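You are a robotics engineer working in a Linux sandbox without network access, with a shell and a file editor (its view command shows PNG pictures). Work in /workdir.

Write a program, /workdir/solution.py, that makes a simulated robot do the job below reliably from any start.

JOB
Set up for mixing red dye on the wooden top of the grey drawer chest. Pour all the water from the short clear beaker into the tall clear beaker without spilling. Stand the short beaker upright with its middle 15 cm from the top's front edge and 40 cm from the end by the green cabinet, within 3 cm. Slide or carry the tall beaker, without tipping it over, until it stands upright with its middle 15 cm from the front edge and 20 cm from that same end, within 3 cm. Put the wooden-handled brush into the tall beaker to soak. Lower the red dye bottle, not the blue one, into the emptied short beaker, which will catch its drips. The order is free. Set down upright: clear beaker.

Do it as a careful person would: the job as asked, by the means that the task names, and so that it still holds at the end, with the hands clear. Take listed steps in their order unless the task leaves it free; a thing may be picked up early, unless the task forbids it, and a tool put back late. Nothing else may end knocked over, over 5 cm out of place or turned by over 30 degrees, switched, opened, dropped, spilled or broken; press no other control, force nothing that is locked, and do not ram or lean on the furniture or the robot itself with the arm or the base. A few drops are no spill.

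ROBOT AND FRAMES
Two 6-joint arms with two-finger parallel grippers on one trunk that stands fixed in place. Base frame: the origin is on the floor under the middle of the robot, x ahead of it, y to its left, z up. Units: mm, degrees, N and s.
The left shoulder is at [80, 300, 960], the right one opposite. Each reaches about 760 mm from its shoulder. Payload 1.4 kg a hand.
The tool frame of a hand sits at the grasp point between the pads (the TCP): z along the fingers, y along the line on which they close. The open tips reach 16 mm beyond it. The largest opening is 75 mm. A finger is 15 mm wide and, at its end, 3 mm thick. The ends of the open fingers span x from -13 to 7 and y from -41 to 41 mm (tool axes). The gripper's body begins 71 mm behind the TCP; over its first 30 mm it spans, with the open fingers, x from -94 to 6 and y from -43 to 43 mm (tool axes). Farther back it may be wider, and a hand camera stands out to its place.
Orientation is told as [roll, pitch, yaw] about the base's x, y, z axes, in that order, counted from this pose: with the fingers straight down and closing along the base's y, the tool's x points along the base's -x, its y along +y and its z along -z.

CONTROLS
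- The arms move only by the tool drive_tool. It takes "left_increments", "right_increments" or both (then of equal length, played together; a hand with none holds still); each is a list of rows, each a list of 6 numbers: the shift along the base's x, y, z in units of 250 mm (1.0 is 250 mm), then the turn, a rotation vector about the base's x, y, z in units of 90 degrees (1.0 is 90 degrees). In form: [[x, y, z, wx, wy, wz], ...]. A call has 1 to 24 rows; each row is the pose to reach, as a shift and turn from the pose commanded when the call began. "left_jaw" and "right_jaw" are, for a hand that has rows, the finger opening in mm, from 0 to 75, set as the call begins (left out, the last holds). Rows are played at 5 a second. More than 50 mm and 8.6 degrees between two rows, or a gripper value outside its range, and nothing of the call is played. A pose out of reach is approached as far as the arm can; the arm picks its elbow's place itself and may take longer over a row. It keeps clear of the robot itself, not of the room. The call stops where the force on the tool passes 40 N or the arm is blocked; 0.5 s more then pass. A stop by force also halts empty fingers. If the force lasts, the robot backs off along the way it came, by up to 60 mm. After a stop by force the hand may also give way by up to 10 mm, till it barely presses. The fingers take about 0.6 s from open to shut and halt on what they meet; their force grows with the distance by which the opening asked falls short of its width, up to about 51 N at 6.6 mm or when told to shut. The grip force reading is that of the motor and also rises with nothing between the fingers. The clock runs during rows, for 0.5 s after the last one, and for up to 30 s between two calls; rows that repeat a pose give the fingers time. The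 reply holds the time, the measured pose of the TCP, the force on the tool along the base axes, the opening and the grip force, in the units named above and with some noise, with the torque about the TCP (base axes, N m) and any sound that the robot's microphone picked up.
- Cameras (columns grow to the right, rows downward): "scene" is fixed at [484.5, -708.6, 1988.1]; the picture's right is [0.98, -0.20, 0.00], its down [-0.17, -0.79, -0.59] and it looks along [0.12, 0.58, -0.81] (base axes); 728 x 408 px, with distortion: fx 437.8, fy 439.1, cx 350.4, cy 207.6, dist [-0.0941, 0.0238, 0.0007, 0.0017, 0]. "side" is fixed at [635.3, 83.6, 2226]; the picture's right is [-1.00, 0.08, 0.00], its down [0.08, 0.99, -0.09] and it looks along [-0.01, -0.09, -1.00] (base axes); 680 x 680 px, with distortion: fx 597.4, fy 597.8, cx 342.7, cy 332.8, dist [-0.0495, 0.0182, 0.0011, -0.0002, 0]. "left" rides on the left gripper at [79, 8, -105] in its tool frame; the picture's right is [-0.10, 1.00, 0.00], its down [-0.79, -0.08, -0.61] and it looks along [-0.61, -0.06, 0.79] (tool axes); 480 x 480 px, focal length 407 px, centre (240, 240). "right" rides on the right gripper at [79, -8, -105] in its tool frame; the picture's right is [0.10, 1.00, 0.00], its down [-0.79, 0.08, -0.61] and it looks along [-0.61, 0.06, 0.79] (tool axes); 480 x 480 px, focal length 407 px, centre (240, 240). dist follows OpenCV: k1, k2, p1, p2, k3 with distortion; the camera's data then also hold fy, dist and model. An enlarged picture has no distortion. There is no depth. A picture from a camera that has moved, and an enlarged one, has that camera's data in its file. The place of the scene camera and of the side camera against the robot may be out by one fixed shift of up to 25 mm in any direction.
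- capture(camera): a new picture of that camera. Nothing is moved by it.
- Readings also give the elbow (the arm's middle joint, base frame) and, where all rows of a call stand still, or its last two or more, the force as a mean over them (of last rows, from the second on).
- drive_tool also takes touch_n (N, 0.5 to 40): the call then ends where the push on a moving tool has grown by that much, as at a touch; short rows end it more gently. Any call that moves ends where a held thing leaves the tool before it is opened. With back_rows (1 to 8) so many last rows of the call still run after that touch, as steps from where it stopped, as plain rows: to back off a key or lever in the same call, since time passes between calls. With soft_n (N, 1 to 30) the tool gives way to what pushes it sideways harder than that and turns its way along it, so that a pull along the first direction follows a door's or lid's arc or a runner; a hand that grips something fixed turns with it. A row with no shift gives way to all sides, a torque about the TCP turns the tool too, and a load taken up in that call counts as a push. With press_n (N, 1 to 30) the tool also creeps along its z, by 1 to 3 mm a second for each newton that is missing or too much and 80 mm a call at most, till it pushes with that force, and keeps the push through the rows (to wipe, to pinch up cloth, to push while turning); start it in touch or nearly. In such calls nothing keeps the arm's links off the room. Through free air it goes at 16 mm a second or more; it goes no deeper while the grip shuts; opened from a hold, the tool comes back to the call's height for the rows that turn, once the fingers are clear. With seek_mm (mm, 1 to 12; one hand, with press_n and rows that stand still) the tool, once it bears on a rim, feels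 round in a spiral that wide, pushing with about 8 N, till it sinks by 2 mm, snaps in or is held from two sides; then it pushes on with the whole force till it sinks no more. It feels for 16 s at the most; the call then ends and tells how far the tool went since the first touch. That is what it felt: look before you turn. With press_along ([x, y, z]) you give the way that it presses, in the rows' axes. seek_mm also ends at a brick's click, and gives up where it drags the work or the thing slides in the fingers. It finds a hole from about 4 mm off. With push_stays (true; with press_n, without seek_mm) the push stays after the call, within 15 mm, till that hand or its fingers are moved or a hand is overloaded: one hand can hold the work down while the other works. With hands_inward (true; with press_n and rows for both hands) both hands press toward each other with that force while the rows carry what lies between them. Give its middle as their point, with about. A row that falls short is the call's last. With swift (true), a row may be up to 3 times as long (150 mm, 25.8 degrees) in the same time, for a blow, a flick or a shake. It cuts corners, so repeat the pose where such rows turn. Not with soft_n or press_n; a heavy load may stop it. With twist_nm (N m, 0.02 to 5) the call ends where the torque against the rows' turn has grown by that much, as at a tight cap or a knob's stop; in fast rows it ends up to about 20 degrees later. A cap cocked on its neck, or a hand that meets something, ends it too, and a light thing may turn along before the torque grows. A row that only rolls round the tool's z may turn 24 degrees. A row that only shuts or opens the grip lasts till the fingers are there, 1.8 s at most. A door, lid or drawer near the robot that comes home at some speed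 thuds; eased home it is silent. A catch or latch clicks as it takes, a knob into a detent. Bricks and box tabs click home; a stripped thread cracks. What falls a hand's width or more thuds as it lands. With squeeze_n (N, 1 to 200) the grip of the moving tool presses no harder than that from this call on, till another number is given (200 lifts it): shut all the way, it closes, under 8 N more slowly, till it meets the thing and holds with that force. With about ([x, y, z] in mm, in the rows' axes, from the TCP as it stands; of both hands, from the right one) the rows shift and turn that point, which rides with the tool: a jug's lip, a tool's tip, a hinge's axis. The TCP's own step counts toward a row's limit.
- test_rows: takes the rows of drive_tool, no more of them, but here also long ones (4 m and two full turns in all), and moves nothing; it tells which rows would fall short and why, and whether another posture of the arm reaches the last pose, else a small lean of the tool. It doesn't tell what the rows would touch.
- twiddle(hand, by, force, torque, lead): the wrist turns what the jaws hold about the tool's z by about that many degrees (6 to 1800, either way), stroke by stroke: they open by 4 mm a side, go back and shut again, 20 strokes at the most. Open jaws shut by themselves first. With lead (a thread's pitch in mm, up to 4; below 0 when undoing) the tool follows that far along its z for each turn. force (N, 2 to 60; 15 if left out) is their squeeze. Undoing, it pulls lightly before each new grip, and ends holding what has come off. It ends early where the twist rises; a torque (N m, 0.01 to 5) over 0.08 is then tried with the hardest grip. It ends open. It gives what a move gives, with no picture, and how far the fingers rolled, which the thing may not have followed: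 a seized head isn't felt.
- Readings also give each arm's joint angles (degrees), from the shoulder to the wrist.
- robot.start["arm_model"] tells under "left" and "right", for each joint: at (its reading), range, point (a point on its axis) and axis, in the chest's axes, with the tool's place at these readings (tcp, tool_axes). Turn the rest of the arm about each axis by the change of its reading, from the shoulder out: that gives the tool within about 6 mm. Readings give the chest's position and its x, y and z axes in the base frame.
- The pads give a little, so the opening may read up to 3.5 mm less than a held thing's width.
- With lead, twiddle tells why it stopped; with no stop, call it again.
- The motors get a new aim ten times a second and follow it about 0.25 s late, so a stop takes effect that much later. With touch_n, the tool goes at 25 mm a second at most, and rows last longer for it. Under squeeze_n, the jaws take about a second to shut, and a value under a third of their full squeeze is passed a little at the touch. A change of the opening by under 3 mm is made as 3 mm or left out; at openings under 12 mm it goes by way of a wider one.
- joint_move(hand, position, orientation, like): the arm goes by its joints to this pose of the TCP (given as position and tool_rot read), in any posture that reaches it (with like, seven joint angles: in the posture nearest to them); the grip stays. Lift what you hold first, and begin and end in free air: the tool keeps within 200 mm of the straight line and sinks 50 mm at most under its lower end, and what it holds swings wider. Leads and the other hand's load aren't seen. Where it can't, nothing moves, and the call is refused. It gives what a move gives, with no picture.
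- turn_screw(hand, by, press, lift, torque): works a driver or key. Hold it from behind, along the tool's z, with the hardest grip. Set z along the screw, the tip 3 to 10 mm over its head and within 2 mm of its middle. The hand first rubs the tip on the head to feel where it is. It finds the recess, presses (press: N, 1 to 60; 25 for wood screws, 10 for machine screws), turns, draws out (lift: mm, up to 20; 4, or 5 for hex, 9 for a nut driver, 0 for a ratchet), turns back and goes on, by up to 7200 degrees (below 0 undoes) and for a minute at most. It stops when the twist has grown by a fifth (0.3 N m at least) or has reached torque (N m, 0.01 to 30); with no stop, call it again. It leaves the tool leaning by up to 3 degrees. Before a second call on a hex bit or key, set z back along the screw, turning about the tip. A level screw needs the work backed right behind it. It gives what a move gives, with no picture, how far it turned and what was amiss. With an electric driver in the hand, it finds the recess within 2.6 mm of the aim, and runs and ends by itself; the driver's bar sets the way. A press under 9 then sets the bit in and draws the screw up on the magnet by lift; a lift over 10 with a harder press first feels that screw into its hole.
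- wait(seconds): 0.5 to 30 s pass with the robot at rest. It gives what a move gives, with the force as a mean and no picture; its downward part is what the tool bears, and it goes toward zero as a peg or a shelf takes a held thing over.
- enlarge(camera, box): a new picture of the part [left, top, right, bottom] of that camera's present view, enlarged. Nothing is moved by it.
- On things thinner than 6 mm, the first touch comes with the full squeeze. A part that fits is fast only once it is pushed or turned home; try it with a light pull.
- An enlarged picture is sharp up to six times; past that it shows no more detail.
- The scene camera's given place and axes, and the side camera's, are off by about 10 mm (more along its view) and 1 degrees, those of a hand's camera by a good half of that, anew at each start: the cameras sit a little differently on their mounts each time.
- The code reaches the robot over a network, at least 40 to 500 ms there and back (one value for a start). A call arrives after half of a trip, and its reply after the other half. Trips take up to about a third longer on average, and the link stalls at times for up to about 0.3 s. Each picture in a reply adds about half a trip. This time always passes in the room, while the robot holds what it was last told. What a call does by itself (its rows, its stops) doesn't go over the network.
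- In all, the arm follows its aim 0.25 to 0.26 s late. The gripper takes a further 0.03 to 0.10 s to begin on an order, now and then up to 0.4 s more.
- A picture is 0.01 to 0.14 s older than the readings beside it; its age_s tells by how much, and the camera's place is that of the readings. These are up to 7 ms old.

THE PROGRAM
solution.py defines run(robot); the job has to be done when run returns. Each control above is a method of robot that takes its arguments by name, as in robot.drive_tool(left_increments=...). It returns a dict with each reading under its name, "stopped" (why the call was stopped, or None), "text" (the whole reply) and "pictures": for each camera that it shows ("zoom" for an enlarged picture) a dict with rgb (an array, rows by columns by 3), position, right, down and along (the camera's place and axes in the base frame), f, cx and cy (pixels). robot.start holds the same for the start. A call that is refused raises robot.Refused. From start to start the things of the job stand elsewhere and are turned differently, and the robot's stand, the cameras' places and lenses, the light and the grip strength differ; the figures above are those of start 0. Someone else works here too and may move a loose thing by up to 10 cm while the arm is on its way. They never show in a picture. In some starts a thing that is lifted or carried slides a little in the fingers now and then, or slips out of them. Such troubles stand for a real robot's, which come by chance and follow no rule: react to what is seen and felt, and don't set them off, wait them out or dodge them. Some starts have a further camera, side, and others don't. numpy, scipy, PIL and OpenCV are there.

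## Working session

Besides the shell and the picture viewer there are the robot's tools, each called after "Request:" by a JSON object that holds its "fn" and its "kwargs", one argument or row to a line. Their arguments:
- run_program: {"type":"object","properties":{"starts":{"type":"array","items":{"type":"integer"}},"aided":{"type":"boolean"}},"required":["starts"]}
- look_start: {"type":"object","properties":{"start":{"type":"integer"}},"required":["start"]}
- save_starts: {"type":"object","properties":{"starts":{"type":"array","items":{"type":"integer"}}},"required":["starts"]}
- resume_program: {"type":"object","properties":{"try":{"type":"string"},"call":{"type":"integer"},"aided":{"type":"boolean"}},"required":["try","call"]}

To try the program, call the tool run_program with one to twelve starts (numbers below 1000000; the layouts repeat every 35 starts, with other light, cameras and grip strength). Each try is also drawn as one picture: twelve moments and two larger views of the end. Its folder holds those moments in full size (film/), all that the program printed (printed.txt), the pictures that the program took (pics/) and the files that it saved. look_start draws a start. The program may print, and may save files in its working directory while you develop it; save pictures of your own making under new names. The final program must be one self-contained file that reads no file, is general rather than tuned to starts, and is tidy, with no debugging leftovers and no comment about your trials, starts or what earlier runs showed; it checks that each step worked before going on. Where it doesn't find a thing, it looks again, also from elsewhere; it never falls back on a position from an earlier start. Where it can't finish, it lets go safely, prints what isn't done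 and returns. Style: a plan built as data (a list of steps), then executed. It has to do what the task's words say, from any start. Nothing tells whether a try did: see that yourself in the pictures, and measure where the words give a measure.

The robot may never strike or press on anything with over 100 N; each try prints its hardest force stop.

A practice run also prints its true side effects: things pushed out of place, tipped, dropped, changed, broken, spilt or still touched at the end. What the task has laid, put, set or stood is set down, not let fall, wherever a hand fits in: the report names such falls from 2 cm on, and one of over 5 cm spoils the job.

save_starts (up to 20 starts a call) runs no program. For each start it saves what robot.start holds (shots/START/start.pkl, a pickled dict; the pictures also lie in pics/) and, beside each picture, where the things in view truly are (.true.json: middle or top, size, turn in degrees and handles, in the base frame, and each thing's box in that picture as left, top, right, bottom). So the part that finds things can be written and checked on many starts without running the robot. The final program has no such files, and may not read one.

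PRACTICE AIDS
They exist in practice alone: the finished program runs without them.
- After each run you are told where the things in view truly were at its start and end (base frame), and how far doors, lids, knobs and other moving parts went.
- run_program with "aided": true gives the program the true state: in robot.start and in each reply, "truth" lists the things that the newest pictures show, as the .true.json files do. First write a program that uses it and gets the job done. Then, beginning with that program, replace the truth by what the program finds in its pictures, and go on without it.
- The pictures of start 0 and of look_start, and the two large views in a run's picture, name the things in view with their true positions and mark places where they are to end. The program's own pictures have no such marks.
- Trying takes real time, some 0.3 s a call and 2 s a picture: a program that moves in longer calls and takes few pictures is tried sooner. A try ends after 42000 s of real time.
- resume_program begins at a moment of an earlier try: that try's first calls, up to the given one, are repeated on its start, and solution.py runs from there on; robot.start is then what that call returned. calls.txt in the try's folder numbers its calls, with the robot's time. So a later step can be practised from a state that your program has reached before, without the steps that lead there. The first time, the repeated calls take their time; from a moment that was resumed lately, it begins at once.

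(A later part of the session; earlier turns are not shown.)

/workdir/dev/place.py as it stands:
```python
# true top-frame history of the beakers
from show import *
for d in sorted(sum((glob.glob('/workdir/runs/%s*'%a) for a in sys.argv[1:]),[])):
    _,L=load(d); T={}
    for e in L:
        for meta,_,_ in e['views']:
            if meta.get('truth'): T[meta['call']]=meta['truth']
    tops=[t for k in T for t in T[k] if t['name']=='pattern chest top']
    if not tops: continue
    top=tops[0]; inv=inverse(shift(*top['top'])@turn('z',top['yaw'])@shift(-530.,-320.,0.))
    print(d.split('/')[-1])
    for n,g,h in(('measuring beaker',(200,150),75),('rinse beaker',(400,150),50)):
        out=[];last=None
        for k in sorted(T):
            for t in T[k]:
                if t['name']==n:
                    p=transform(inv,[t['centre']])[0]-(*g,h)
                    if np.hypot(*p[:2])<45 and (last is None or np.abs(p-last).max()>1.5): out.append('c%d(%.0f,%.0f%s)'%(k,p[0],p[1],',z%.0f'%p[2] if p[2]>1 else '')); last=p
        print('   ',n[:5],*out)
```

```bash
cd /workdir; cat src/40_arm.py src/60_job.py
```

```text
# ------------------------------------------------------------------------------ moving

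ROW_UNITS = np.repeat((250.0, 90.0), 3)
HELD_WIDTHS = {TALL: (2.5, 17), SHORT: (2.5, 17), RED: (19, 32), BRUSH: (11, 23)}


class Setback(Exception):
    """A step did not go as planned; the job goes on from a fresh look."""


class NoWay(Setback):
    """A move was not begun, for want of reach or room."""


class Arm:
    """One arm. Its joints are soft, so the command is kept apart from the reading."""

    def __init__(self, robot, side):
        self.robot, self.side = robot, side
        self.reading = robot.start
        self.command = self.pose
        self.jaw = self.width
        self.lead = np.zeros(6)
        self.load = None  # what it holds: (name, the thing's pose in the tool frame)
        self.way_out = None  # while the fingers are round a thing: the pose to back off to

    @property
    def aim(self):
        """The pose last aimed at."""
        return moved(self.command, -self.lead[:3], -self.lead[3:])

    @property
    def pose(self):
        rotation = Rotation.from_euler("xyz", self.reading[f"{self.side}_tool_rot"], degrees=True)
        pose = shift(*self.reading[f"{self.side}_position"])
        pose[:3, :3] = rotation.as_matrix()
        return pose @ FINGERS_DOWN

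    @property
    def width(self):
        return self.reading[f"{self.side}_gripper_width"]

    def holds(self, name):
        """Whether the shut fingers stand as far apart as on this thing."""
        return HELD_WIDTHS[name][0] < self.width < HELD_WIDTHS[name][1]

    def play(self, poses):
        """Send one row for each pose, led by what the arm is known to trail."""
        poses, shortfalls = list(poses), 0
        while poses:
            aims = [moved(pose, self.lead[:3], self.lead[3:]) for pose in poses[:24]]
            rows = [(np.concatenate(difference(self.command, aim)) / ROW_UNITS).tolist()
                    for aim in aims]
            self.reading = self.robot.drive_tool(
                **{f"{self.side}_increments": rows, f"{self.side}_jaw": self.jaw})
            if self.reading["stopped"]:
                self.command, self.lead = self.pose, np.zeros(6)
                raise Setback(self.reading["stopped"])
            short = re.search(r"out of reach.*?row (\d+).*?by ([\d.]+) mm", self.reading["text"])
            self.command, poses = aims[-1], poses[int(short[1]) if short else 24:]
            if short:  # such a row ends the call, with the command at the nearest pose in reach
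                self.command = moved(self.pose, self.lead[:3], self.lead[3:])
                shortfalls += 1
                if float(short[2]) > 20 or shortfalls > 8:
                    raise Setback(f"a pose is out of the {self.side} arm's reach")
                if poses:
                    poses[:1] = between(self.aim, poses[0], 45.0, 8.0)

    def follow(self, waypoints, step=30.0, turn_step=6.5):
        """Go through the waypoints from the pose last aimed at, easing in and out."""
        fine = along([self.aim, *waypoints], step / 8, turn_step / 8)
        done, chosen = 0, []
        while done < len(fine):
            left = len(fine) - done
            done += min(8, 3 + done // 2, max(2, left // 2), left)
            chosen.append(fine[done - 1])
        self.play(chosen)

    def settle(self, tolerance=2.0, most=45.0, rounds=4):
        """Lead the command further, by no more than `most`, till the reading lies at the aim."""
        before = self.lead
        for _ in range(rounds):
            offset, spin = difference(self.pose, self.aim)
            if np.linalg.norm(offset) < tolerance and np.linalg.norm(spin) < 1.5:
                return
            more = self.lead - before + np.concatenate([limited(offset, 35.0), limited(spin, 7.0)])
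            more = np.concatenate([limited(more[:3], most), limited(more[3:], most / 5)])
            aim, self.lead = self.aim, before + more
            self.play([aim] * 2)
        if np.linalg.norm(difference(self.pose, self.aim)[0]) > 16:
            raise Setback(f"the {self.side} hand does not get to its aim")

    def go(self, target, step, tolerance=2.0, most=45.0):
        self.follow([target], step)
        self.settle(tolerance, most)

    def tare(self):
        """Count the lead from here, so that it tells what a load adds."""
        self.command, self.lead = self.aim, np.zeros(6)

    def sink(self, height):
        """Go down by steps until the load, about that far above its ground, holds the hand
        up. Gives what is left of the height."""
        stuck = 0.0
        while height > -25 and stuck < np.interp(height, (2, 12), (7, 24)):
            step, before = np.clip(height / 4, 5, 12), self.pose[2, 3]
            self.follow([moved(self.aim, -step * UP)], 10.0)
            sunk = before - self.pose[2, 3]
            height, stuck = height - sunk, max(stuck + step - 1.8 * sunk, 0)
        return height

    def set_jaw(self, opening):
        self.jaw = opening
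        self.play([self.aim] * 5)


# ---------------------------------------------------------------------------- the work

ATTEMPTS, SETBACKS_IN_A_ROW = 14, 5

# The deeper the fingers reach over a beaker's curved wall, the farther it holds them apart.
FIRM_PINCH = 4.2

# As shifts and turns: how far a load may slide between the pads (in the tool frame), and
# how far it may hang from where the readings put it (ahead of the hand, aside and up).
SLIDE = {TALL: (7, 1.5, 7, 2.5, 6, 2.5), SHORT: (7, 1.5, 7, 2.5, 6, 2.5),
         RED: (4, 1.5, 4, 1.5, 6, 1.5)}
SAG = {**dict.fromkeys(SLIDE, (8, 8, 3, 2.5, 3.5, 2.5)), BRUSH: (8, 8, 8, 3, 9, 3)}

# A beaker that the top takes over moves this far ahead, as the wrist springs back.
SPRING_BACK = 5.0

# The match from which a thing counts as seen: from afar, by the hand that takes it, and
# from afar while it is held.
SURE = {TALL: 0.47, SHORT: 0.47, RED: 0.35, BLUE: 0.32, BRUSH: 0.3}
SURE_NEAR = {TALL: 0.48, SHORT: 0.48, RED: 0.55, BRUSH: 0.35}
SURE_HELD = {TALL: 0.38, SHORT: 0.38, RED: 0.3, BRUSH: 0.36}
SURE_HANDLE = 0.42

# Other places for the hands, which uncover the top and look down on it.
VANTAGES = [{side: shift(*shoulder) @ turn("z", np.sign(shoulder[1]) * yaw) @ shift(220, 0, 180)
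             @ turn("y", -34.0) @ FINGERS_DOWN for side, shoulder in SHOULDERS.items()}
            for yaw in (45, 5, -35)]


def easiest(cost, purpose):
    """The indices of the spin and of the lean with which a held thing strains least."""
    if cost.min() >= IMPOSSIBLE:
        raise NoWay(f"no way to {purpose} with this grip")
    return np.unravel_index(np.argmin(cost + LEAN_COSTS), cost.shape)


class Job:
    def __init__(self, robot):
        self.robot = robot
        self.arms = {side: Arm(robot, side) for side in SHOULDERS}
        self.eyes = Eyes(robot, self.arms)
        self.scene = Scene(None, {}, doubt=20.0)

    # Looking

    def wake(self):
        """Raise the hands to rest, and learn how their cameras sit."""
        for side, arm in self.arms.items():
            arm.jaw, views = 75.0, []
            for pose in (moved(arm.aim, UP * max((REST[side] - arm.aim)[2, 3], 0)), REST[side]):
                arm.follow([pose])
                views.append(self.eyes.finger_view(arm))
            self.eyes.tie_to_fingers(arm, views)

    def views_of_top(self):
        corners = mixes((-50, TOP_SIZE[0]), (-60, TOP_SIZE[1]), (0, 160)).T
        return self.eyes.fixed_views(transform(self.scene.top, corners))

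    def locate(self, views, name, others):
        """Where the views show a thing, apart from these other things; None if nowhere."""
        things = self.scene.things
        if name == BRUSH and TALL in things and self.scene.poured:
            if find_handle(views, things[TALL]).match > SURE_HANDLE:
                return self.scene.goal(BRUSH)
        others = {other: things[other] for other in others if other != CONTAINERS.get(name)}
        views = [view.without(others) for view in views]
        for upright in {BRUSH: [False], RED: [True, False]}.get(name, [True]):
            sighting = search(views, self.scene, name, upright)
            stayed = name in things and apart(sighting.pose, things[name]) < 12
            if sighting.match > SURE[name] * (0.65 if stayed else 1) and sighting.in_sight > 0.25:
                return sighting.pose
        return None

    def survey(self, views, names):
        """Find these things, the plainest first. Gives the names of those not seen."""
        def plainness(name):
            return 0 if name == BRUSH else search(views, self.scene, name, True).match

        found, unseen = [name for name in self.scene.things if name not in names], []
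        for name in sorted(names, key=plainness, reverse=True):
            pose = self.locate(views, name, found)
            if pose is None:
                unseen.append(name)
            else:
                self.scene.things[name] = pose
                found.append(name)
        return unseen

    def take_stock(self):
        """Find the top and all things, with the hands at rest or, if need be, elsewhere."""
        unseen = list(PROFILES)
        for vantage in [{}, *VANTAGES]:
            for side, pose in vantage.items():
                self.arms[side].follow([pose])
            if self.scene.top is None:
                self.scene.top = self.eyes.tie_to_top()
            if self.scene.top is not None:
                self.realign(UP * (TOP_HEIGHT - self.scene.top[2, 3]))
                unseen = self.survey(self.views_of_top(), unseen)
                for side in vantage:
                    if unseen:
                        unseen = self.survey([self.eyes.hand_view(self.arms[side])], unseen)
            if not set(unseen) - {BLUE}:
                break
        for side in vantage:
            self.arms[side].follow([VANTAGES[1][side], REST[side]])
        for name in set(unseen) - {BLUE}:
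            print(f"The {name} is nowhere to be seen.")
            self.scene.things.pop(name, None)

    def confirm(self, views, load=None):
        """Check that what these views show of the things stands where it stood."""
        for name, pose in self.scene.without(load).things.items():
            if self.scene.container_of(name) or self.scene.contents(name):
                continue
            sighting = fit(views, SHAPES[name], pose, (5, 5, 0, 0, 0, 0), 3.0)
            if sighting.in_sight > 0.6:
                if sighting.match < 0.6 * SURE[name]:
                    raise Setback(f"the {name} is no longer where it stood")
                self.scene = self.scene.with_thing(name, sighting.pose)

    def realign(self, offset):
        """Shift all that the fixed cameras tell, so that it agrees with the arm at work."""
        self.eyes.shift_all(shift(*offset))
        self.scene = self.scene.shifted(shift(*offset))

    def sight(self, arm, name, guess, spread):
        """A thing's pose as the hand's camera sees it, within about spread of the guess."""
        turns = np.full(3, 0.8 + spread / 12) * (1, 1, 3 if lean(guess) > 45 else 0)
        sighting = fit([self.eyes.hand_view(arm)], SHAPES[name], guess,
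                       (spread, spread, min(spread, 7), *turns), 2 + spread / 4)
        if sighting.match < SURE_NEAR[name] or sighting.in_sight < 0.04:
            raise Setback(f"the hand's camera does not see the {name} where it stood")
        return sighting.pose

    def find_load(self, arm, views, pivot, spread, sure):
        """The load's pose in these views, be it turned far in the fingers; None if unseen."""
        name, expected = arm.load[0], arm.pose @ arm.load[1]
        for wider in (1, (1.5, 1, 1.5, 1, 3, 1)):
            sighting = fit(views, SHAPES[name], expected, np.multiply(spread[name], wider), 5.0,
                           pivot=pivot)
            if sighting.match > sure[name] and sighting.in_sight > 0.15:
                return untwisted(sighting.pose, expected)
        return None

    def check_hold(self, arm):
        """Check that the load is still held, and see how it now lies in the fingers. Of the
        brush the hand's camera sees too little for that."""
        name = arm.load[0]
        if not arm.holds(name):
            raise Setback(f"the {name} is not in the fingers")
        if name in SLIDE:
            pose = self.find_load(arm, [self.eyes.hand_view(arm)], arm.pose, SLIDE, SURE_NEAR)
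            if pose is not None:
                arm.load = name, inverse(arm.pose) @ pose

    def check_load(self, arm):
        """See with the fixed cameras where the load truly hangs among the other things. Its
        height is better known from the lift, unless it has been turned over since."""
        self.check_hold(arm)
        name, held = arm.load
        x, y, z = arm.pose[:3, 3]
        views = self.eyes.fixed_views(
            mixes((x - 170, x + 170), (y - 170, y + 170), (TOP_HEIGHT, z + 20)).T)
        if not views:
            return
        pivot = shift(x, y, z) @ turn("z", heading(arm.pose[:, 1]) - 90)
        hanging = self.find_load(arm, views, pivot, SAG, SURE_HELD)
        if hanging is None:
            hanging = arm.pose @ held
        self.confirm([view.without({name: hanging}) for view in views], name)
        offset = (arm.pose - hanging @ inverse(held))[:3, 3]
        self.realign(offset * (1, 1, name == BRUSH))
        arm.load = name, inverse(arm.pose) @ moved(hanging, offset)

    # Handling

    def travel(self, arm, target):
        name = arm.load[0] if arm.load else None
        way = route(arm.side, self.scene.without(name), arm.aim, target,
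                    arm.width if name else arm.jaw, arm.load)
        if way is None:
            raise NoWay(f"the {arm.side} arm finds no free way")
        if not name:
            return arm.follow(way[1:])
        for waypoint in way[1:]:
            arm.follow([waypoint], *((12.0, 4.0) if self.scene.is_filled(name) else (18.0, 6.5)))
            arm.settle(4.0)

    def choose(self, step, sides):
        way = choose_way(self.scene, step, sides)
        if way.cost >= IMPOSSIBLE:
            raise NoWay(f"no way to {step}")
        return way

    def look_closer(self, arm, step, way):
        """Look at the thing with the hand that is to take it. Gives the way that then suits."""
        name = step.name
        arm.jaw = JAW[name]
        self.travel(arm, lookout(arm.side, self.scene, name, way.source @ way.grip))
        self.confirm(self.views_of_top())
        seen = self.sight(arm, name, self.scene.things[name], 10 + self.scene.doubt / 2)
        aim = [(0, 0, LOOK_AT[name])]
        self.realign((transform(seen, aim) - transform(self.scene.things[name], aim))[0])
        self.scene.doubt = 0.0
        way = self.choose(step, [arm.side])
        return replace(way, source=seen @ inverse(self.scene.things[name]) @ way.source)

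    def pick(self, arm, name, way):
        """Close in on a thing, grip it and lift it."""
        self.travel(arm, hovering(name, way.source, way.grip))
        arm.settle()
        source = self.sight(arm, name, way.source, 4)
        arm.way_out = hovering(name, source, way.grip)
        arm.follow([arm.way_out, source @ way.grip], 8.0)
        arm.settle(most=12.0)
        arm.tare()
        arm.set_jaw(0.0)
        for _ in range(2):
            if name in BEAKERS and arm.width < FIRM_PINCH:
                arm.set_jaw(24.0)
                arm.go(moved(arm.aim, -4 * UP), 8.0, most=8.0)
                arm.set_jaw(0.0)
        if not arm.holds(name):
            raise Setback(f"the fingers missed the {name}")
        arm.load, arm.way_out, arm.lead = (name, inverse(way.grip)), None, np.zeros(6)
        self.check_hold(arm)
        self.realign(UP * (arm.pose - self.scene.things[name] @ inverse(arm.load[1]))[2, 3])
        arm.go(moved(arm.pose, UP * lift_height(name, self.scene.container_of(name))), 8.0, 3.0)
        self.check_load(arm)

    def pour(self, arm):
        """Tilt the short beaker over the tall one, stage by stage, until it has run dry."""
        def costs():
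            return pour_costs(arm.side, self.scene, slants @ inverse(arm.load[1]))

        def tools(tilts):
            slant = slants[np.argmin(costs()[facing] + LEAN_COSTS)]
            return (pouring(self.scene.things[TALL], SPINS[facing], hand, np.array(tilts))
                    @ slant @ inverse(arm.load[1]))

        rim, hand = shift(0.0, 0.0, HEIGHT[SHORT]), np.sign(inverse(arm.load[1])[1, 3])
        slants = rim @ turn("y", LEANS) @ inverse(rim)
        facing, _ = easiest(costs(), "pour")
        self.travel(arm, tools(0))
        reached = [0]
        try:
            for tilt in POUR_CURVE[1:, 0]:
                if reached[-1] in (0, 30):
                    self.check_load(arm)
                elif reached[-1] in (60, 90):
                    self.check_hold(arm)
                arm.follow(tools([reached[-1], tilt]), 10.0, 4.0 if tilt <= 30 else 2.2)
                reached.append(tilt)
                arm.settle(3.0, rounds=1)
            self.robot.wait(seconds=3)
            self.check_hold(arm)
            if lean(arm.pose @ arm.load[1]) < 94:
                raise Setback("the short beaker did not tilt far enough to run dry")
            self.scene.poured = True
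        finally:
            if arm.holds(SHORT):
                arm.follow(tools(reached[::-1]), 18.0, 5.0)

    def put(self, arm, step):
        """Carry the load over its place, lower it till it stands, let go and back off."""
        def costs():
            return grip_costs(arm.side, self.scene, name, slants @ inverse(arm.load[1]),
                              step.place(self.scene), step.container)

        def over_place():
            cost, poses = costs()
            return (shift(0.0, 0.0, height) @ poses[spin] @ shift(-spring_back, 0.0, 0.0)
                    @ slants[np.argmin(cost[spin] + LEAN_COSTS)] @ inverse(arm.load[1]))

        name, height = step.name, lift_height(step.name, step.container)
        slants = turn("y", LEANS * (lean(step.place(self.scene)) < 45))
        spring_back = SPRING_BACK * (name in BEAKERS)
        spin, _ = easiest(costs()[0], step)
        self.travel(arm, over_place())
        self.check_load(arm)
        arm.go(over_place(), 6.0)
        if arm.sink(height) > 40:
            arm.follow([over_place()], 8.0)
            raise Setback(f"the {name} met the rim of the {step.container}")
        self.scene = self.scene.with_thing(name, step.place(self.scene))
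        arm.way_out = hovering(name, arm.pose @ arm.load[1], inverse(arm.load[1]))
        self.let_go(arm, JAW[name])

    def let_go(self, arm, opening):
        arm.set_jaw(opening)
        way_out, arm.way_out, arm.load, arm.lead = arm.way_out, None, None, np.zeros(6)
        arm.go(way_out, 8.0, 6.0)

    def perform(self, step):
        """Do one step of the plan and check that it worked."""
        way = self.choose(step, SHOULDERS)
        arm = self.arms[way.side]
        try:
            way = self.look_closer(arm, step, way)
            self.pick(arm, step.name, way)
            if step.pour:
                self.pour(arm)
            self.put(arm, step)
        except Setback:
            self.scene.failures += (way,)
            raise
        self.travel(arm, REST[arm.side])
        self.take_stock()
        if step.aside is None and step.name in [other.name for other in open_steps(self.scene)]:
            raise Setback(f"the {step.name} did not end at its place")

    def set_down(self, arm):
        """Put the load back, or on the nearest free spot that suits the grip."""
        def cost(step):
            place = step.place(self.scene)
            costs, _ = grip_costs(arm.side, self.scene, name, inverse(held)[None], place, None)
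            return apart(place, arm.pose @ held) / 10 + costs.min()

        name, held = arm.load
        spots = [inverse(self.scene.top) @ self.scene.things[name], *free_spots(self.scene, name)]
        steps = [step for spot in spots if is_ready(self.scene, step := Step(name, aside=spot))]
        for step in sorted(steps, key=cost)[:8]:
            with suppress(NoWay):
                return self.put(arm, step)
        raise NoWay(f"no way to set the {name} down")

    def unload(self, arm):
        """Set the load down or, if it has left the fingers, back away from it."""
        name, hanging = arm.load[0], arm.pose @ arm.load[1]
        if arm.width < HELD_WIDTHS[name][0]:
            attitude = lying(name, heading(hanging[:, 2])) if name == BRUSH else np.eye(4)
            self.scene.things[name], arm.load = self.scene.spot(*hanging[:2, 3]) @ attitude, None
            arm.follow([moved(arm.aim, 15 * UP - 25 * arm.aim[:3, 2])], 12.0)
        else:
            self.survey([view.without({name: hanging}) for view in self.views_of_top()],
                        [other for other in PROFILES if other != name])
            self.set_down(arm)

    def get_ready(self):
        """Empty the hands safely, bring them to rest and see how things stand."""
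        if self.scene.top is None:
            self.wake()
        for arm in self.arms.values():
            if arm.way_out is not None:
                self.let_go(arm, max(arm.jaw, 40.0))
            if arm.load:
                self.unload(arm)
            if np.linalg.norm((arm.aim - REST[arm.side])[:3, 3]) > 20:
                self.survey(self.views_of_top(), list(PROFILES))
                self.travel(arm, REST[arm.side])
        self.take_stock()


def run(robot):
    job, setbacks = Job(robot), 0
    for attempt in range(ATTEMPTS + 1):
        giving_up = attempt == ATTEMPTS or setbacks == SETBACKS_IN_A_ROW
        try:
            job.get_ready()
            plan = [] if giving_up else make_plan(job.scene)
            if plan:
                print("Plan:", "; ".join(map(str, plan)))
            for step in plan:
                job.perform(step)
                setbacks = 0
            if not plan or not open_steps(job.scene):
                break
        except (Setback, robot.Refused) as setback:
            print("Setback:", setback)
            setbacks += 1
            if giving_up:
                break
    undone = open_steps(job.scene)
    print("Not done: " + "; ".join(map(str, undone)) if undone else "All is done.")
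```

```bash
cd /workdir; cat dev/log.py; grep -vc "All is done" /tmp/simall.txt; grep -v "All is done" /tmp/simall.txt
```

```text
# ---- development logging
import pickle, sys, traceback
LOG=[]; CALLS=[0,0.0]; NO_SIDE=False
import builtins
_F=[]
def say(*a):
    if not _F: _F.append(open('log.txt','w'))
    builtins.print(*a,file=_F[0],flush=True)
def print(*a):
    say(*a); t=' '.join(map(str,a))
    if not t.startswith('Plan'): builtins.print('t%.0f c%d'%(CALLS[1],CALLS[0]),t[:150])
class _Proxy:
    def __init__(s,robot):
        s._r=robot; s.start=dict(robot.start); s.Refused=robot.Refused
        if NO_SIDE: s.start['pictures']={k:v for k,v in robot.start['pictures'].items() if k!='side'}
    def __getattr__(s,n):
        def call(**k):
            r=getattr(s._r,n)(**k); CALLS[0]+=1; CALLS[1]=r.get('clock',CALLS[1])
            for p in r.get('pictures',{}).values(): p['call']=CALLS[0]; p['cam']=k.get('camera'); p['truth']=r.get('truth')
            extra=[l for l in r['text'].split('\n') if not l.startswith(('left_','right_','chest','clock','left joints','right joints'))]
            if n=='drive_tool' and (r['stopped'] or extra): say('   !!',CALLS,r['stopped'],extra)
            return r
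        return call
_vi=View.__init__
def _init(s,p): _vi(s,p); s.meta={k:v for k,v in p.items() if k!='rgb'}; s.hidden=[]
View.__init__=_init
_vh=View.hide
def _hide(s,sp): _vh(s,sp); s.hidden.append(sp)
View.hide=_hide
_fit=fit
def fit(views,shape,guess,spread,blur,seeds=None,pivot=None):
    r=_fit(views,shape,guess,spread,blur,seeds,pivot); f=sys._getframe(1); who=f.f_code.co_name
    if who=='search' and f.f_back.f_code.co_name=='plainness': return r
    name=([n for n,s in SHAPES.items() if s is shape] or ['top' if shape is SLAB else 'handle' if shape is HANDLE else 'fingers'])[0]
    LOG.append(dict(who=who,name=name,views=[(v.meta,v.pose.copy(),list(v.hidden)) for v in views],guess=guess,spread=spread,blur=blur,pivot=pivot,pose=r.pose,match=r.match,share=r.in_sight,t=CALLS[1],top=JOB[0].scene.top if JOB and JOB[0].scene else None))
    d=np.concatenate(difference(guess,r.pose)); d[:3]=transform(r.pose,[shape.middle])[0]-transform(guess,[shape.middle])[0]
    if who in('search','confirm'): say('      %d %s %s %.2f/%.2f d%.0f'%(len(LOG)-1,who,name[:5],r.match,r.in_sight,np.hypot(*d[:2])))
    else: say('    %d %s %s m %.2f/%.2f'%(len(LOG)-1,who,name,r.match,r.in_sight),d.round(1).tolist())
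    return r
JOB=[]
def _wrap(cls,n,tell):
    old=getattr(cls,n)
    def new(s,*a,**k):
        r=old(s,*a,**k); tell(s,r,*a); return r
    setattr(cls,n,new)
def _arm(tag): return lambda s,r,*a: say('  %s %s t%.0f c%d'%(tag,s.side,CALLS[1],CALLS[0]),s.pose[:3,3].round().astype(int).tolist(),'err',np.concatenate(difference(s.aim,s.pose)).round().astype(int).tolist(),'lead',s.lead.round().astype(int).tolist(),'w',s.width)
for _n in ('settle','set_jaw'): _wrap(Arm,_n,_arm(_n))
_wrap(Arm,'sink',lambda s,r,h:_arm('sink %.0f->%.0f'%(h,r))(s,r))
_wrap(Job,'check_load',lambda s,r,a:say('  load: lean %.1f level %.1f'%(lean(a.pose@a.load[1]),s.scene.top[2,3]-920)))
_wrap(Job,'__init__',lambda s,r,*a:JOB.append(s))
_wrap(Job,'choose',lambda s,r,st,sides:say('== %s: %s pitch %.0f cost %.0f'%(st,r.side,lean(r.grip@FINGERS_DOWN),r.cost)))
_wrap(Job,'realign',lambda s,r,o:say('  realign',np.round(o,1)))
_wrap(Job,'check_hold',lambda s,r,a:say('  hold: lean %.1f w %.1f tcp in thing'%(lean(a.pose@a.load[1]),a.width),inverse(a.load[1])[:3,3].round(1),'err',np.concatenate(difference(a.aim,a.pose)).round().astype(int).tolist()))
_run=run
def run(robot):
    try: _run(_Proxy(robot))
    except Exception: traceback.print_exc(file=sys.stdout)
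    finally: pickle.dump(LOG,open('log.pkl','wb'))
    sc=JOB[0].scene
    if sc.top is not None: print('END',{n[:5]:(inverse(sc.top)@p)[:2,3].round().tolist() for n,p in sc.things.items()},CALLS)
0
```

```bash
cd /workdir; for s in 90 75; do echo "=== $s"; grep -v "^      \|handle" runs/019_start$s/log.txt | grep -B14 -A3 "Setback" | cut -c1-170; done
```

```text
=== 90
    3 find_top top m 0.80/1.00 [-0.2, 0.1, -0.1, 0.0, -0.0, -0.0]
    4 find_top top m 0.86/1.00 [242.7, 151.9, -0.5, -0.3, 0.2, 39.1]
    5 find_top top m 0.86/1.00 [-0.1, 0.3, -0.1, -0.0, -0.1, 0.0]
  realign [0. 0. 0.]
Plan: stand the tall beaker at its place; pour the water and stand the short beaker at its place; put the brush into the tall beaker; put the red bottle into the short be
== stand the tall beaker at its place: left pitch 72 cost 71
    16 sight tall beaker m 0.75/0.51 [3.8, -8.4, -24.8, -0.7, 5.1, 0.0]
  realign [  8.2  -7.8 -25. ]
== stand the tall beaker at its place: left pitch 70 cost 59
   !! [18, 36.9] None ['left hand out of reach, approached as far as the arm can: row 12 (row 12: the arm is stretched; short by 4.0 mm and 1.0 degrees)']
   !! [19, 37.9] None ['left hand out of reach, approached as far as the arm can: row 1 (row 1: the arm is stretched; short by 8.0 mm and 3.0 degrees)']
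   !! [20, 38.8] None ['left hand out of reach, approached as far as the arm can: row 1 (row 1: the arm is stretched; short by 10.0 mm and 4.0 degrees)']
  settle left t39 c20 [667, 7, 1078] err [0, 0, 0, 0, 0, 0] lead [0, 0, 0, 0, 0, 0] w 40.0
    17 sight tall beaker m 0.08/0.18 [-5.3, 0.3, 6.4, -0.7, -0.4, 0.0]
Setback: the hand's camera does not see the tall beaker where it stood
  realign [ 0.  0. 25.]
Plan: stand the tall beaker at its place; pour the water and stand the short beaker at its place; put the red bottle into the short beaker; put the brush into the tall be
== stand the tall beaker at its place: left pitch 64 cost 25
    33 sight tall beaker m 0.69/0.46 [-3.6, 7.3, -24.1, -1.2, 5.0, 0.0]
  realign [  0.8   8.4 -24.3]
== stand the tall beaker at its place: left pitch 61 cost 20
   !! [32, 72.4] None ['left hand out of reach, approached as far as the arm can: row 1 (row 1: the arm is stretched; short by 6.0 mm and 1.0 degrees)']
   !! [33, 73.3] None ['left hand out of reach, approached as far as the arm can: row 1 (row 1: the arm is stretched; short by 3.0 mm and 0.0 degrees)']
  settle left t73 c33 [650, 74, 1070] err [0, 0, 0, 0, 0, 0] lead [3, 1, 3, -1, 0, 0] w 40.0
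    34 sight tall beaker m 0.20/0.27 [1.6, 4.0, -3.3, -0.6, -0.2, 0.0]
Setback: the hand's camera does not see the tall beaker where it stood
  realign [ 0.   0.  24.3]
Plan: stand the tall beaker at its place; pour the water and stand the short beaker at its place; put the red bottle into the short beaker; put the brush into the tall be
== stand the tall beaker at its place: left pitch 64 cost 28
=== 75
    67 find_load tall beaker m 0.73/1.64 [9.5, -6.3, -1.0, -0.0, 0.1, -0.5]
  realign [-9.6  6.2  0. ]
  load: lean 2.0 level 5.6
  settle left t193 c110 [500, 112, 1072] err [2, -1, -3, 0, 1, 0] lead [2, 1, 3, 0, -1, 0] w 6.3
    72 find_load tall beaker m 0.64/0.23 [-11.1, 4.0, -3.2, 1.8, 5.8, -0.4]
  hold: lean 6.7 w 6.3 tcp in thing [  9.4 -46.3 138.7] err [2, -1, -3, 0, 1, 0]
    73 find_load tall beaker m 0.80/1.37 [11.5, -5.6, 2.7, -2.2, -5.5, -1.3]
  realign [-5.5  3.2 -0. ]
  load: lean 0.9 level 5.6
  settle left t198 c115 [498, 114, 1078] err [0, 0, -1, 0, 0, 0] lead [0, 2, 8, 0, -1, 0] w 6.3
  sink 15->-6 left t206 c122 [495, 114, 1057] err [-2, 0, 13, -1, -1, 0] lead [0, 2, 8, 0, -1, 0] w 6.1
  set_jaw left t209 c123 [495, 114, 1057] err [-2, 0, 13, -1, -1, 0] lead [0, 2, 8, 0, -1, 0] w 40.1
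  settle left t212 c124 [487, 118, 1102] err [0, 2, 1, 0, 0, 0] lead [0, 0, 0, 0, 0, 0] w 40.1
  realign [-0.  -0.  -5.6]
Setback: the tall beaker did not end at its place
  realign [0. 0. 0.]
Plan: stand the tall beaker at its place; pour the water and stand the short beaker at its place; put the red bottle into the short beaker; put the brush into the tall be
== stand the tall beaker at its place: left pitch 46 cost 13
```

```bash
cd /workdir; for s in 88 87; do echo "=== $s"; grep -v "^      \|handle" runs/019_start$s/log.txt | grep -B10 -A2 "Setback" | cut -c1-170; done
```

```text
=== 88
    118 find_load red bottle m 0.35/1.56 [-4.3, 20.6, -2.0, 2.1, 6.3, 0.0]
  realign [ -1.8 -18.6   0. ]
  load: lean 1.9 level 1.9
  settle left t394 c197 [501, 10, 1161] err [-1, 1, 1, 0, 0, 0] lead [4, -3, 26, -2, -4, 0] w 25.0
  sink 114->3 left t416 c211 [505, 8, 1051] err [2, -2, 12, -1, -2, 0] lead [4, -3, 26, -2, -4, 0] w 25.0
  set_jaw left t418 c212 [506, 7, 1052] err [3, -2, 14, -1, -2, 0] lead [4, -3, 26, -2, -4, 0] w 55.7
  settle left t422 c214 [479, 23, 1053] err [1, 1, -2, 0, 1, 0] lead [-3, 1, 6, 0, 0, 0] w 55.7
  realign [-0.  -0.  -1.9]
  realign [0. 0. 0.]
  realign [0. 0. 0.]
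Setback: the red bottle did not end at its place
  realign [0. 0. 0.]
  realign [0. 0. 0.]
=== 87
    5 find_top top m 0.84/0.94 [0.0, 0.2, -0.1, -0.1, -0.0, 0.0]
  realign [0. 0. 0.]
Plan: stand the tall beaker at its place; pour the water and stand the short beaker at its place; put the red bottle into the short beaker; put the brush into the tall be
== stand the tall beaker at its place: left pitch 64 cost 38
    16 sight tall beaker m 0.71/0.55 [12.0, -2.9, -19.4, 0.1, 3.5, 0.0]
  realign [ 15.1  -3.  -19.5]
== stand the tall beaker at its place: left pitch 64 cost 25
   !! [18, 43.6] None ['left hand out of reach, approached as far as the arm can: row 1 (row 1: the arm is stretched; short by 4.0 mm and 1.0 degrees)']
  settle left t44 c19 [654, 51, 1075] err [0, 0, -2, 0, 0, 0] lead [3, 3, 1, 0, 0, 1] w 40.0
    17 sight tall beaker m 0.33/0.28 [-2.4, -2.3, 11.1, 0.8, -0.8, -0.0]
Setback: the hand's camera does not see the tall beaker where it stood
  realign [ 0.   0.  19.5]
Plan: stand the tall beaker at its place; pour the water and stand the short beaker at its place; put the red bottle into the short beaker; put the brush into the tall be
--
    101 find_load red bottle m 0.82/0.61 [-6.9, -0.5, 1.6, -0.3, -2.8, -0.5]
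  hold: lean 1.0 w 24.8 tcp in thing [  5.9   0.2 121.4] err [1, -1, 1, 0, 0, 0]
  realign [0.  0.  8.9]
  settle left t268 c145 [659, 358, 1046] err [1, 0, -2, 0, 0, 0] lead [5, 1, 32, 1, -5, 0] w 24.7
    102 find_load red bottle m 0.83/0.62 [0.3, 0.1, 0.3, 0.5, -1.1, 0.7]
  hold: lean 1.9 w 24.7 tcp in thing [  6.7   0.6 120.9] err [1, 0, -2, 0, 0, 0]
    103 find_load red bottle m 0.47/0.97 [0.3, 4.2, -1.3, 1.2, 2.8, 0.9]
  realign [-3. -3.  0.]
  load: lean 1.5 level -11.8
   !! [149, 274.9] stopped in row 7 (left hand): the held thing left the tool; the commanded pose is now the measured one ['stopped in row 7 (left hand): the held thing l
Setback: stopped in row 7 (left hand): the held thing left the tool; the commanded pose is now the measured one
  realign [ 0.   0.  11.8]
Plan: put the red bottle into the short beaker; put the brush into the tall beaker
--
  realign [  0.7   1.6 -20.1]
== put the red bottle into the short beaker: left pitch 70 cost 14
  settle left t302 c161 [582, 348, 1027] err [0, 0, -2, 0, 0, 0] lead [1, -2, -6, 0, 0, 0] w 55.7
    126 sight red bottle m 0.76/0.62 [6.4, -2.5, 3.2, -0.4, 1.1, -0.0]
  settle left t306 c164 [620, 340, 1025] err [1, 0, 0, 0, 0, 0] lead [3, -1, -3, 0, 0, 0] w 55.7
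  set_jaw left t308 c165 [620, 340, 1026] err [1, 0, 0, 0, 0, 0] lead [0, 0, 0, 0, 0, 0] w 25.3
    127 find_load red bottle m 0.71/0.55 [-1.0, -0.7, 3.4, -0.4, 2.4, -0.4]
  hold: lean 6.0 w 25.3 tcp in thing [ -5.2   0.2 118.5] err [1, 0, 0, 0, 0, 0]
  realign [0.  0.  7.3]
   !! [169, 312.9] stopped in row 2 (left hand): the held thing left the tool; the commanded pose is now the measured one ['stopped in row 2 (left hand): the held thing l
Setback: stopped in row 2 (left hand): the held thing left the tool; the commanded pose is now the measured one
  realign [ 0.   0.  12.8]
Plan: put the red bottle into the short beaker; put the brush into the tall beaker
--
  settle left t424 c239 [399, 271, 937] err [1, 3, 11, 0, 0, 0] lead [0, 0, -5, 0, 2, 0] w 44.2
  set_jaw left t426 c240 [399, 270, 933] err [1, 2, 6, 0, 1, 0] lead [0, 0, 0, 0, 0, 0] w 17.2
  hold: lean 92.1 w 17.2 tcp in thing [ -7.    0.  166.4] err [1, 2, 6, 0, 1, 0]
  realign [0.  0.  1.4]
  settle left t430 c243 [398, 270, 959] err [0, 0, 1, 0, 0, 0] lead [3, -1, 16, 0, -3, 0] w 17.0
  hold: lean 92.1 w 17.0 tcp in thing [ -7.    0.  166.4] err [0, 0, 1, 0, 0, 0]
    171 find_load brush m 0.70/1.19 [-6.2, -0.6, -5.6, 5.0, 2.2, -2.3]
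  realign [3.5 1.7 0. ]
  load: lean 87.7 level -2.3
   !! [246, 435.4] stopped in row 7 (left hand): the held thing left the tool; the commanded pose is now the measured one ['stopped in row 7 (left hand): the held thing l
Setback: stopped in row 7 (left hand): the held thing left the tool; the commanded pose is now the measured one
  realign [0.  0.  2.3]
Plan: put the brush into the tall beaker
--
  settle left t470 c264 [397, 308, 938] err [3, 2, 7, 0, -1, 0] lead [-3, -2, -14, 0, 2, -1] w 44.3
  set_jaw left t472 c265 [393, 308, 935] err [-1, 2, 4, 0, 0, 0] lead [0, 0, 0, 0, 0, 0] w 17.2
  hold: lean 90.5 w 17.2 tcp in thing [ -7.    0.  167.6] err [-1, 2, 4, 0, 0, 0]
  realign [0.  0.  6.1]
  settle left t476 c268 [393, 308, 960] err [0, 0, 0, 0, 0, 0] lead [4, 2, 21, 1, -3, 0] w 17.2
  hold: lean 90.4 w 17.2 tcp in thing [ -7.    0.  167.6] err [0, 0, 0, 0, 0, 0]
    191 find_load brush m 0.70/0.94 [-8.3, 5.2, -3.5, 2.6, 3.4, -3.0]
  realign [ 4.6 -3.8  1.9]
  load: lean 89.2 level 1.6
   !! [271, 481.3] stopped in row 8 (left hand): the held thing left the tool; the commanded pose is now the measured one ['stopped in row 8 (left hand): the held thing l
Setback: stopped in row 8 (left hand): the held thing left the tool; the commanded pose is now the measured one
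  realign [-0.  -0.  -1.6]
Plan: put the brush into the tall beaker
```

```bash
cd /workdir; export OMP_NUM_THREADS=1 OPENBLAS_NUM_THREADS=1; grep -v "^      \|handle" runs/019_start88/log.txt | grep -A25 "Setback" | cut -c1-170; cd dev; python3 place.py 019 2>&1 | tail -40; python3 show.py 019_start90 16 17 33 34
```

```text
Setback: the red bottle did not end at its place
  realign [0. 0. 0.]
  realign [0. 0. 0.]
  realign [0. 0. 0.]
Plan: put the brush into the tall beaker
== put the brush into the tall beaker: right pitch 105 cost 21
    147 sight brush m 0.83/1.00 [2.1, 15.9, 2.5, 0.8, 1.8, -6.3]
  realign [ 2.6 19.6  3.6]
== put the brush into the tall beaker: right pitch 105 cost 22
  settle right t507 c251 [496, -102, 976] err [1, -1, 0, 0, 0, 0] lead [-2, -2, 0, 0, 1, 0] w 44.5
    148 sight brush m 0.78/0.08 [6.4, 3.0, -0.5, -0.1, 0.4, -0.4]
  settle right t516 c257 [506, -97, 942] err [-2, -1, 8, 0, 0, 0] lead [2, 0, -11, 0, 0, 0] w 44.5
  set_jaw right t519 c258 [510, -99, 940] err [1, -4, 6, -1, 0, 0] lead [0, 0, 0, 0, 0, 0] w 17.0
  hold: lean 91.8 w 17.0 tcp in thing [ -6.8   0.  165.2] err [1, -4, 6, -1, 0, 0]
  realign [0.  0.  1.7]
  settle right t524 c261 [510, -100, 966] err [1, 0, 2, 0, 0, 0] lead [-3, 0, 22, 1, -2, 0] w 17.0
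  hold: lean 91.6 w 17.0 tcp in thing [ -6.8   0.  165.2] err [1, 0, 2, 0, 0, 0]
    149 find_load brush m 0.69/0.99 [-5.2, -0.0, -5.1, -4.3, 1.9, 2.0]
  realign [ 4.7 -2.2  6.4]
  load: lean 92.7 level 11.7
  settle right t530 c264 [477, -53, 1077] err [2, 1, 1, 0, 0, 0] lead [-3, 0, 22, 1, -2, 0] w 17.0
  settle right t536 c266 [465, 79, 1239] err [0, 1, 2, 0, 0, 0] lead [-4, 4, 19, 0, -2, 1] w 17.0
  settle right t544 c271 [503, 134, 1286] err [2, 1, -2, 0, 0, 0] lead [-7, -7, 32, 1, -2, 1] w 17.0
  settle right t549 c274 [483, 229, 1271] err [-1, 1, -1, 0, 0, 0] lead [-4, 5, 8, 0, 0, 1] w 17.0
  hold: lean 0.3 w 17.0 tcp in thing [ -6.8  -0.  165.2] err [-1, 1, -1, 0, 0, 0]
    152 find_load brush m 0.39/2.00 [21.2, -4.4, 6.1, 3.2, -2.5, 4.8]
019_start101
    measu c33(10,-3,z21) c49(0,7)
    rinse c98(-13,3,z17) c114(0,7) c188(5,14)
019_start71
    measu c78(-3,-2,z17) c90(-1,-5)
    rinse c143(-12,-13,z16) c157(2,1) c209(3,7)
019_start75
    measu c111(1,-1,z14) c151(3,-5,z18) c163(1,-2)
    rinse c222(-16,-4,z15) c238(1,2) c294(3,3)
019_start77
    measu c82(4,-8,z14) c99(1,-3)
    rinse c153(-15,-12,z7) c169(5,3) c223(5,6)
019_start78
    measu c202(5,-6,z15) c215(-1,2)
    rinse c103(-4,-11,z12) c116(-2,4)
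019_start83
    measu c76(3,-5,z19) c89(4,3)
    rinse c147(-6,8,z16) c162(4,4)
019_start86
    measu c85(-1,-18,z13) c99(-6,6)
    rinse c150(-2,8,z9) c163(4,-1)
019_start87
    measu c49(5,-4,z14) c63(-2,5) c295(-4,10)
    rinse c112(3,3,z15) c126(3,4)
019_start88
    measu c78(7,0,z16) c93(2,-1)
    rinse c148(-9,-9,z16) c161(8,8) c216(21,9)
019_start90
    measu c70(-12,-2,z25) c87(3,3)
    rinse c140(4,3,z21) c153(-3,-3)
019_start96
    measu c42(-10,-10,z14) c59(5,-2)
    rinse c113(8,-5,z15) c127(4,0) c198(-4,3)
019_start97
    measu c75(2,-7,z15) c92(-0,-2)
    rinse c145(-14,-5,z17) c159(3,1)
```

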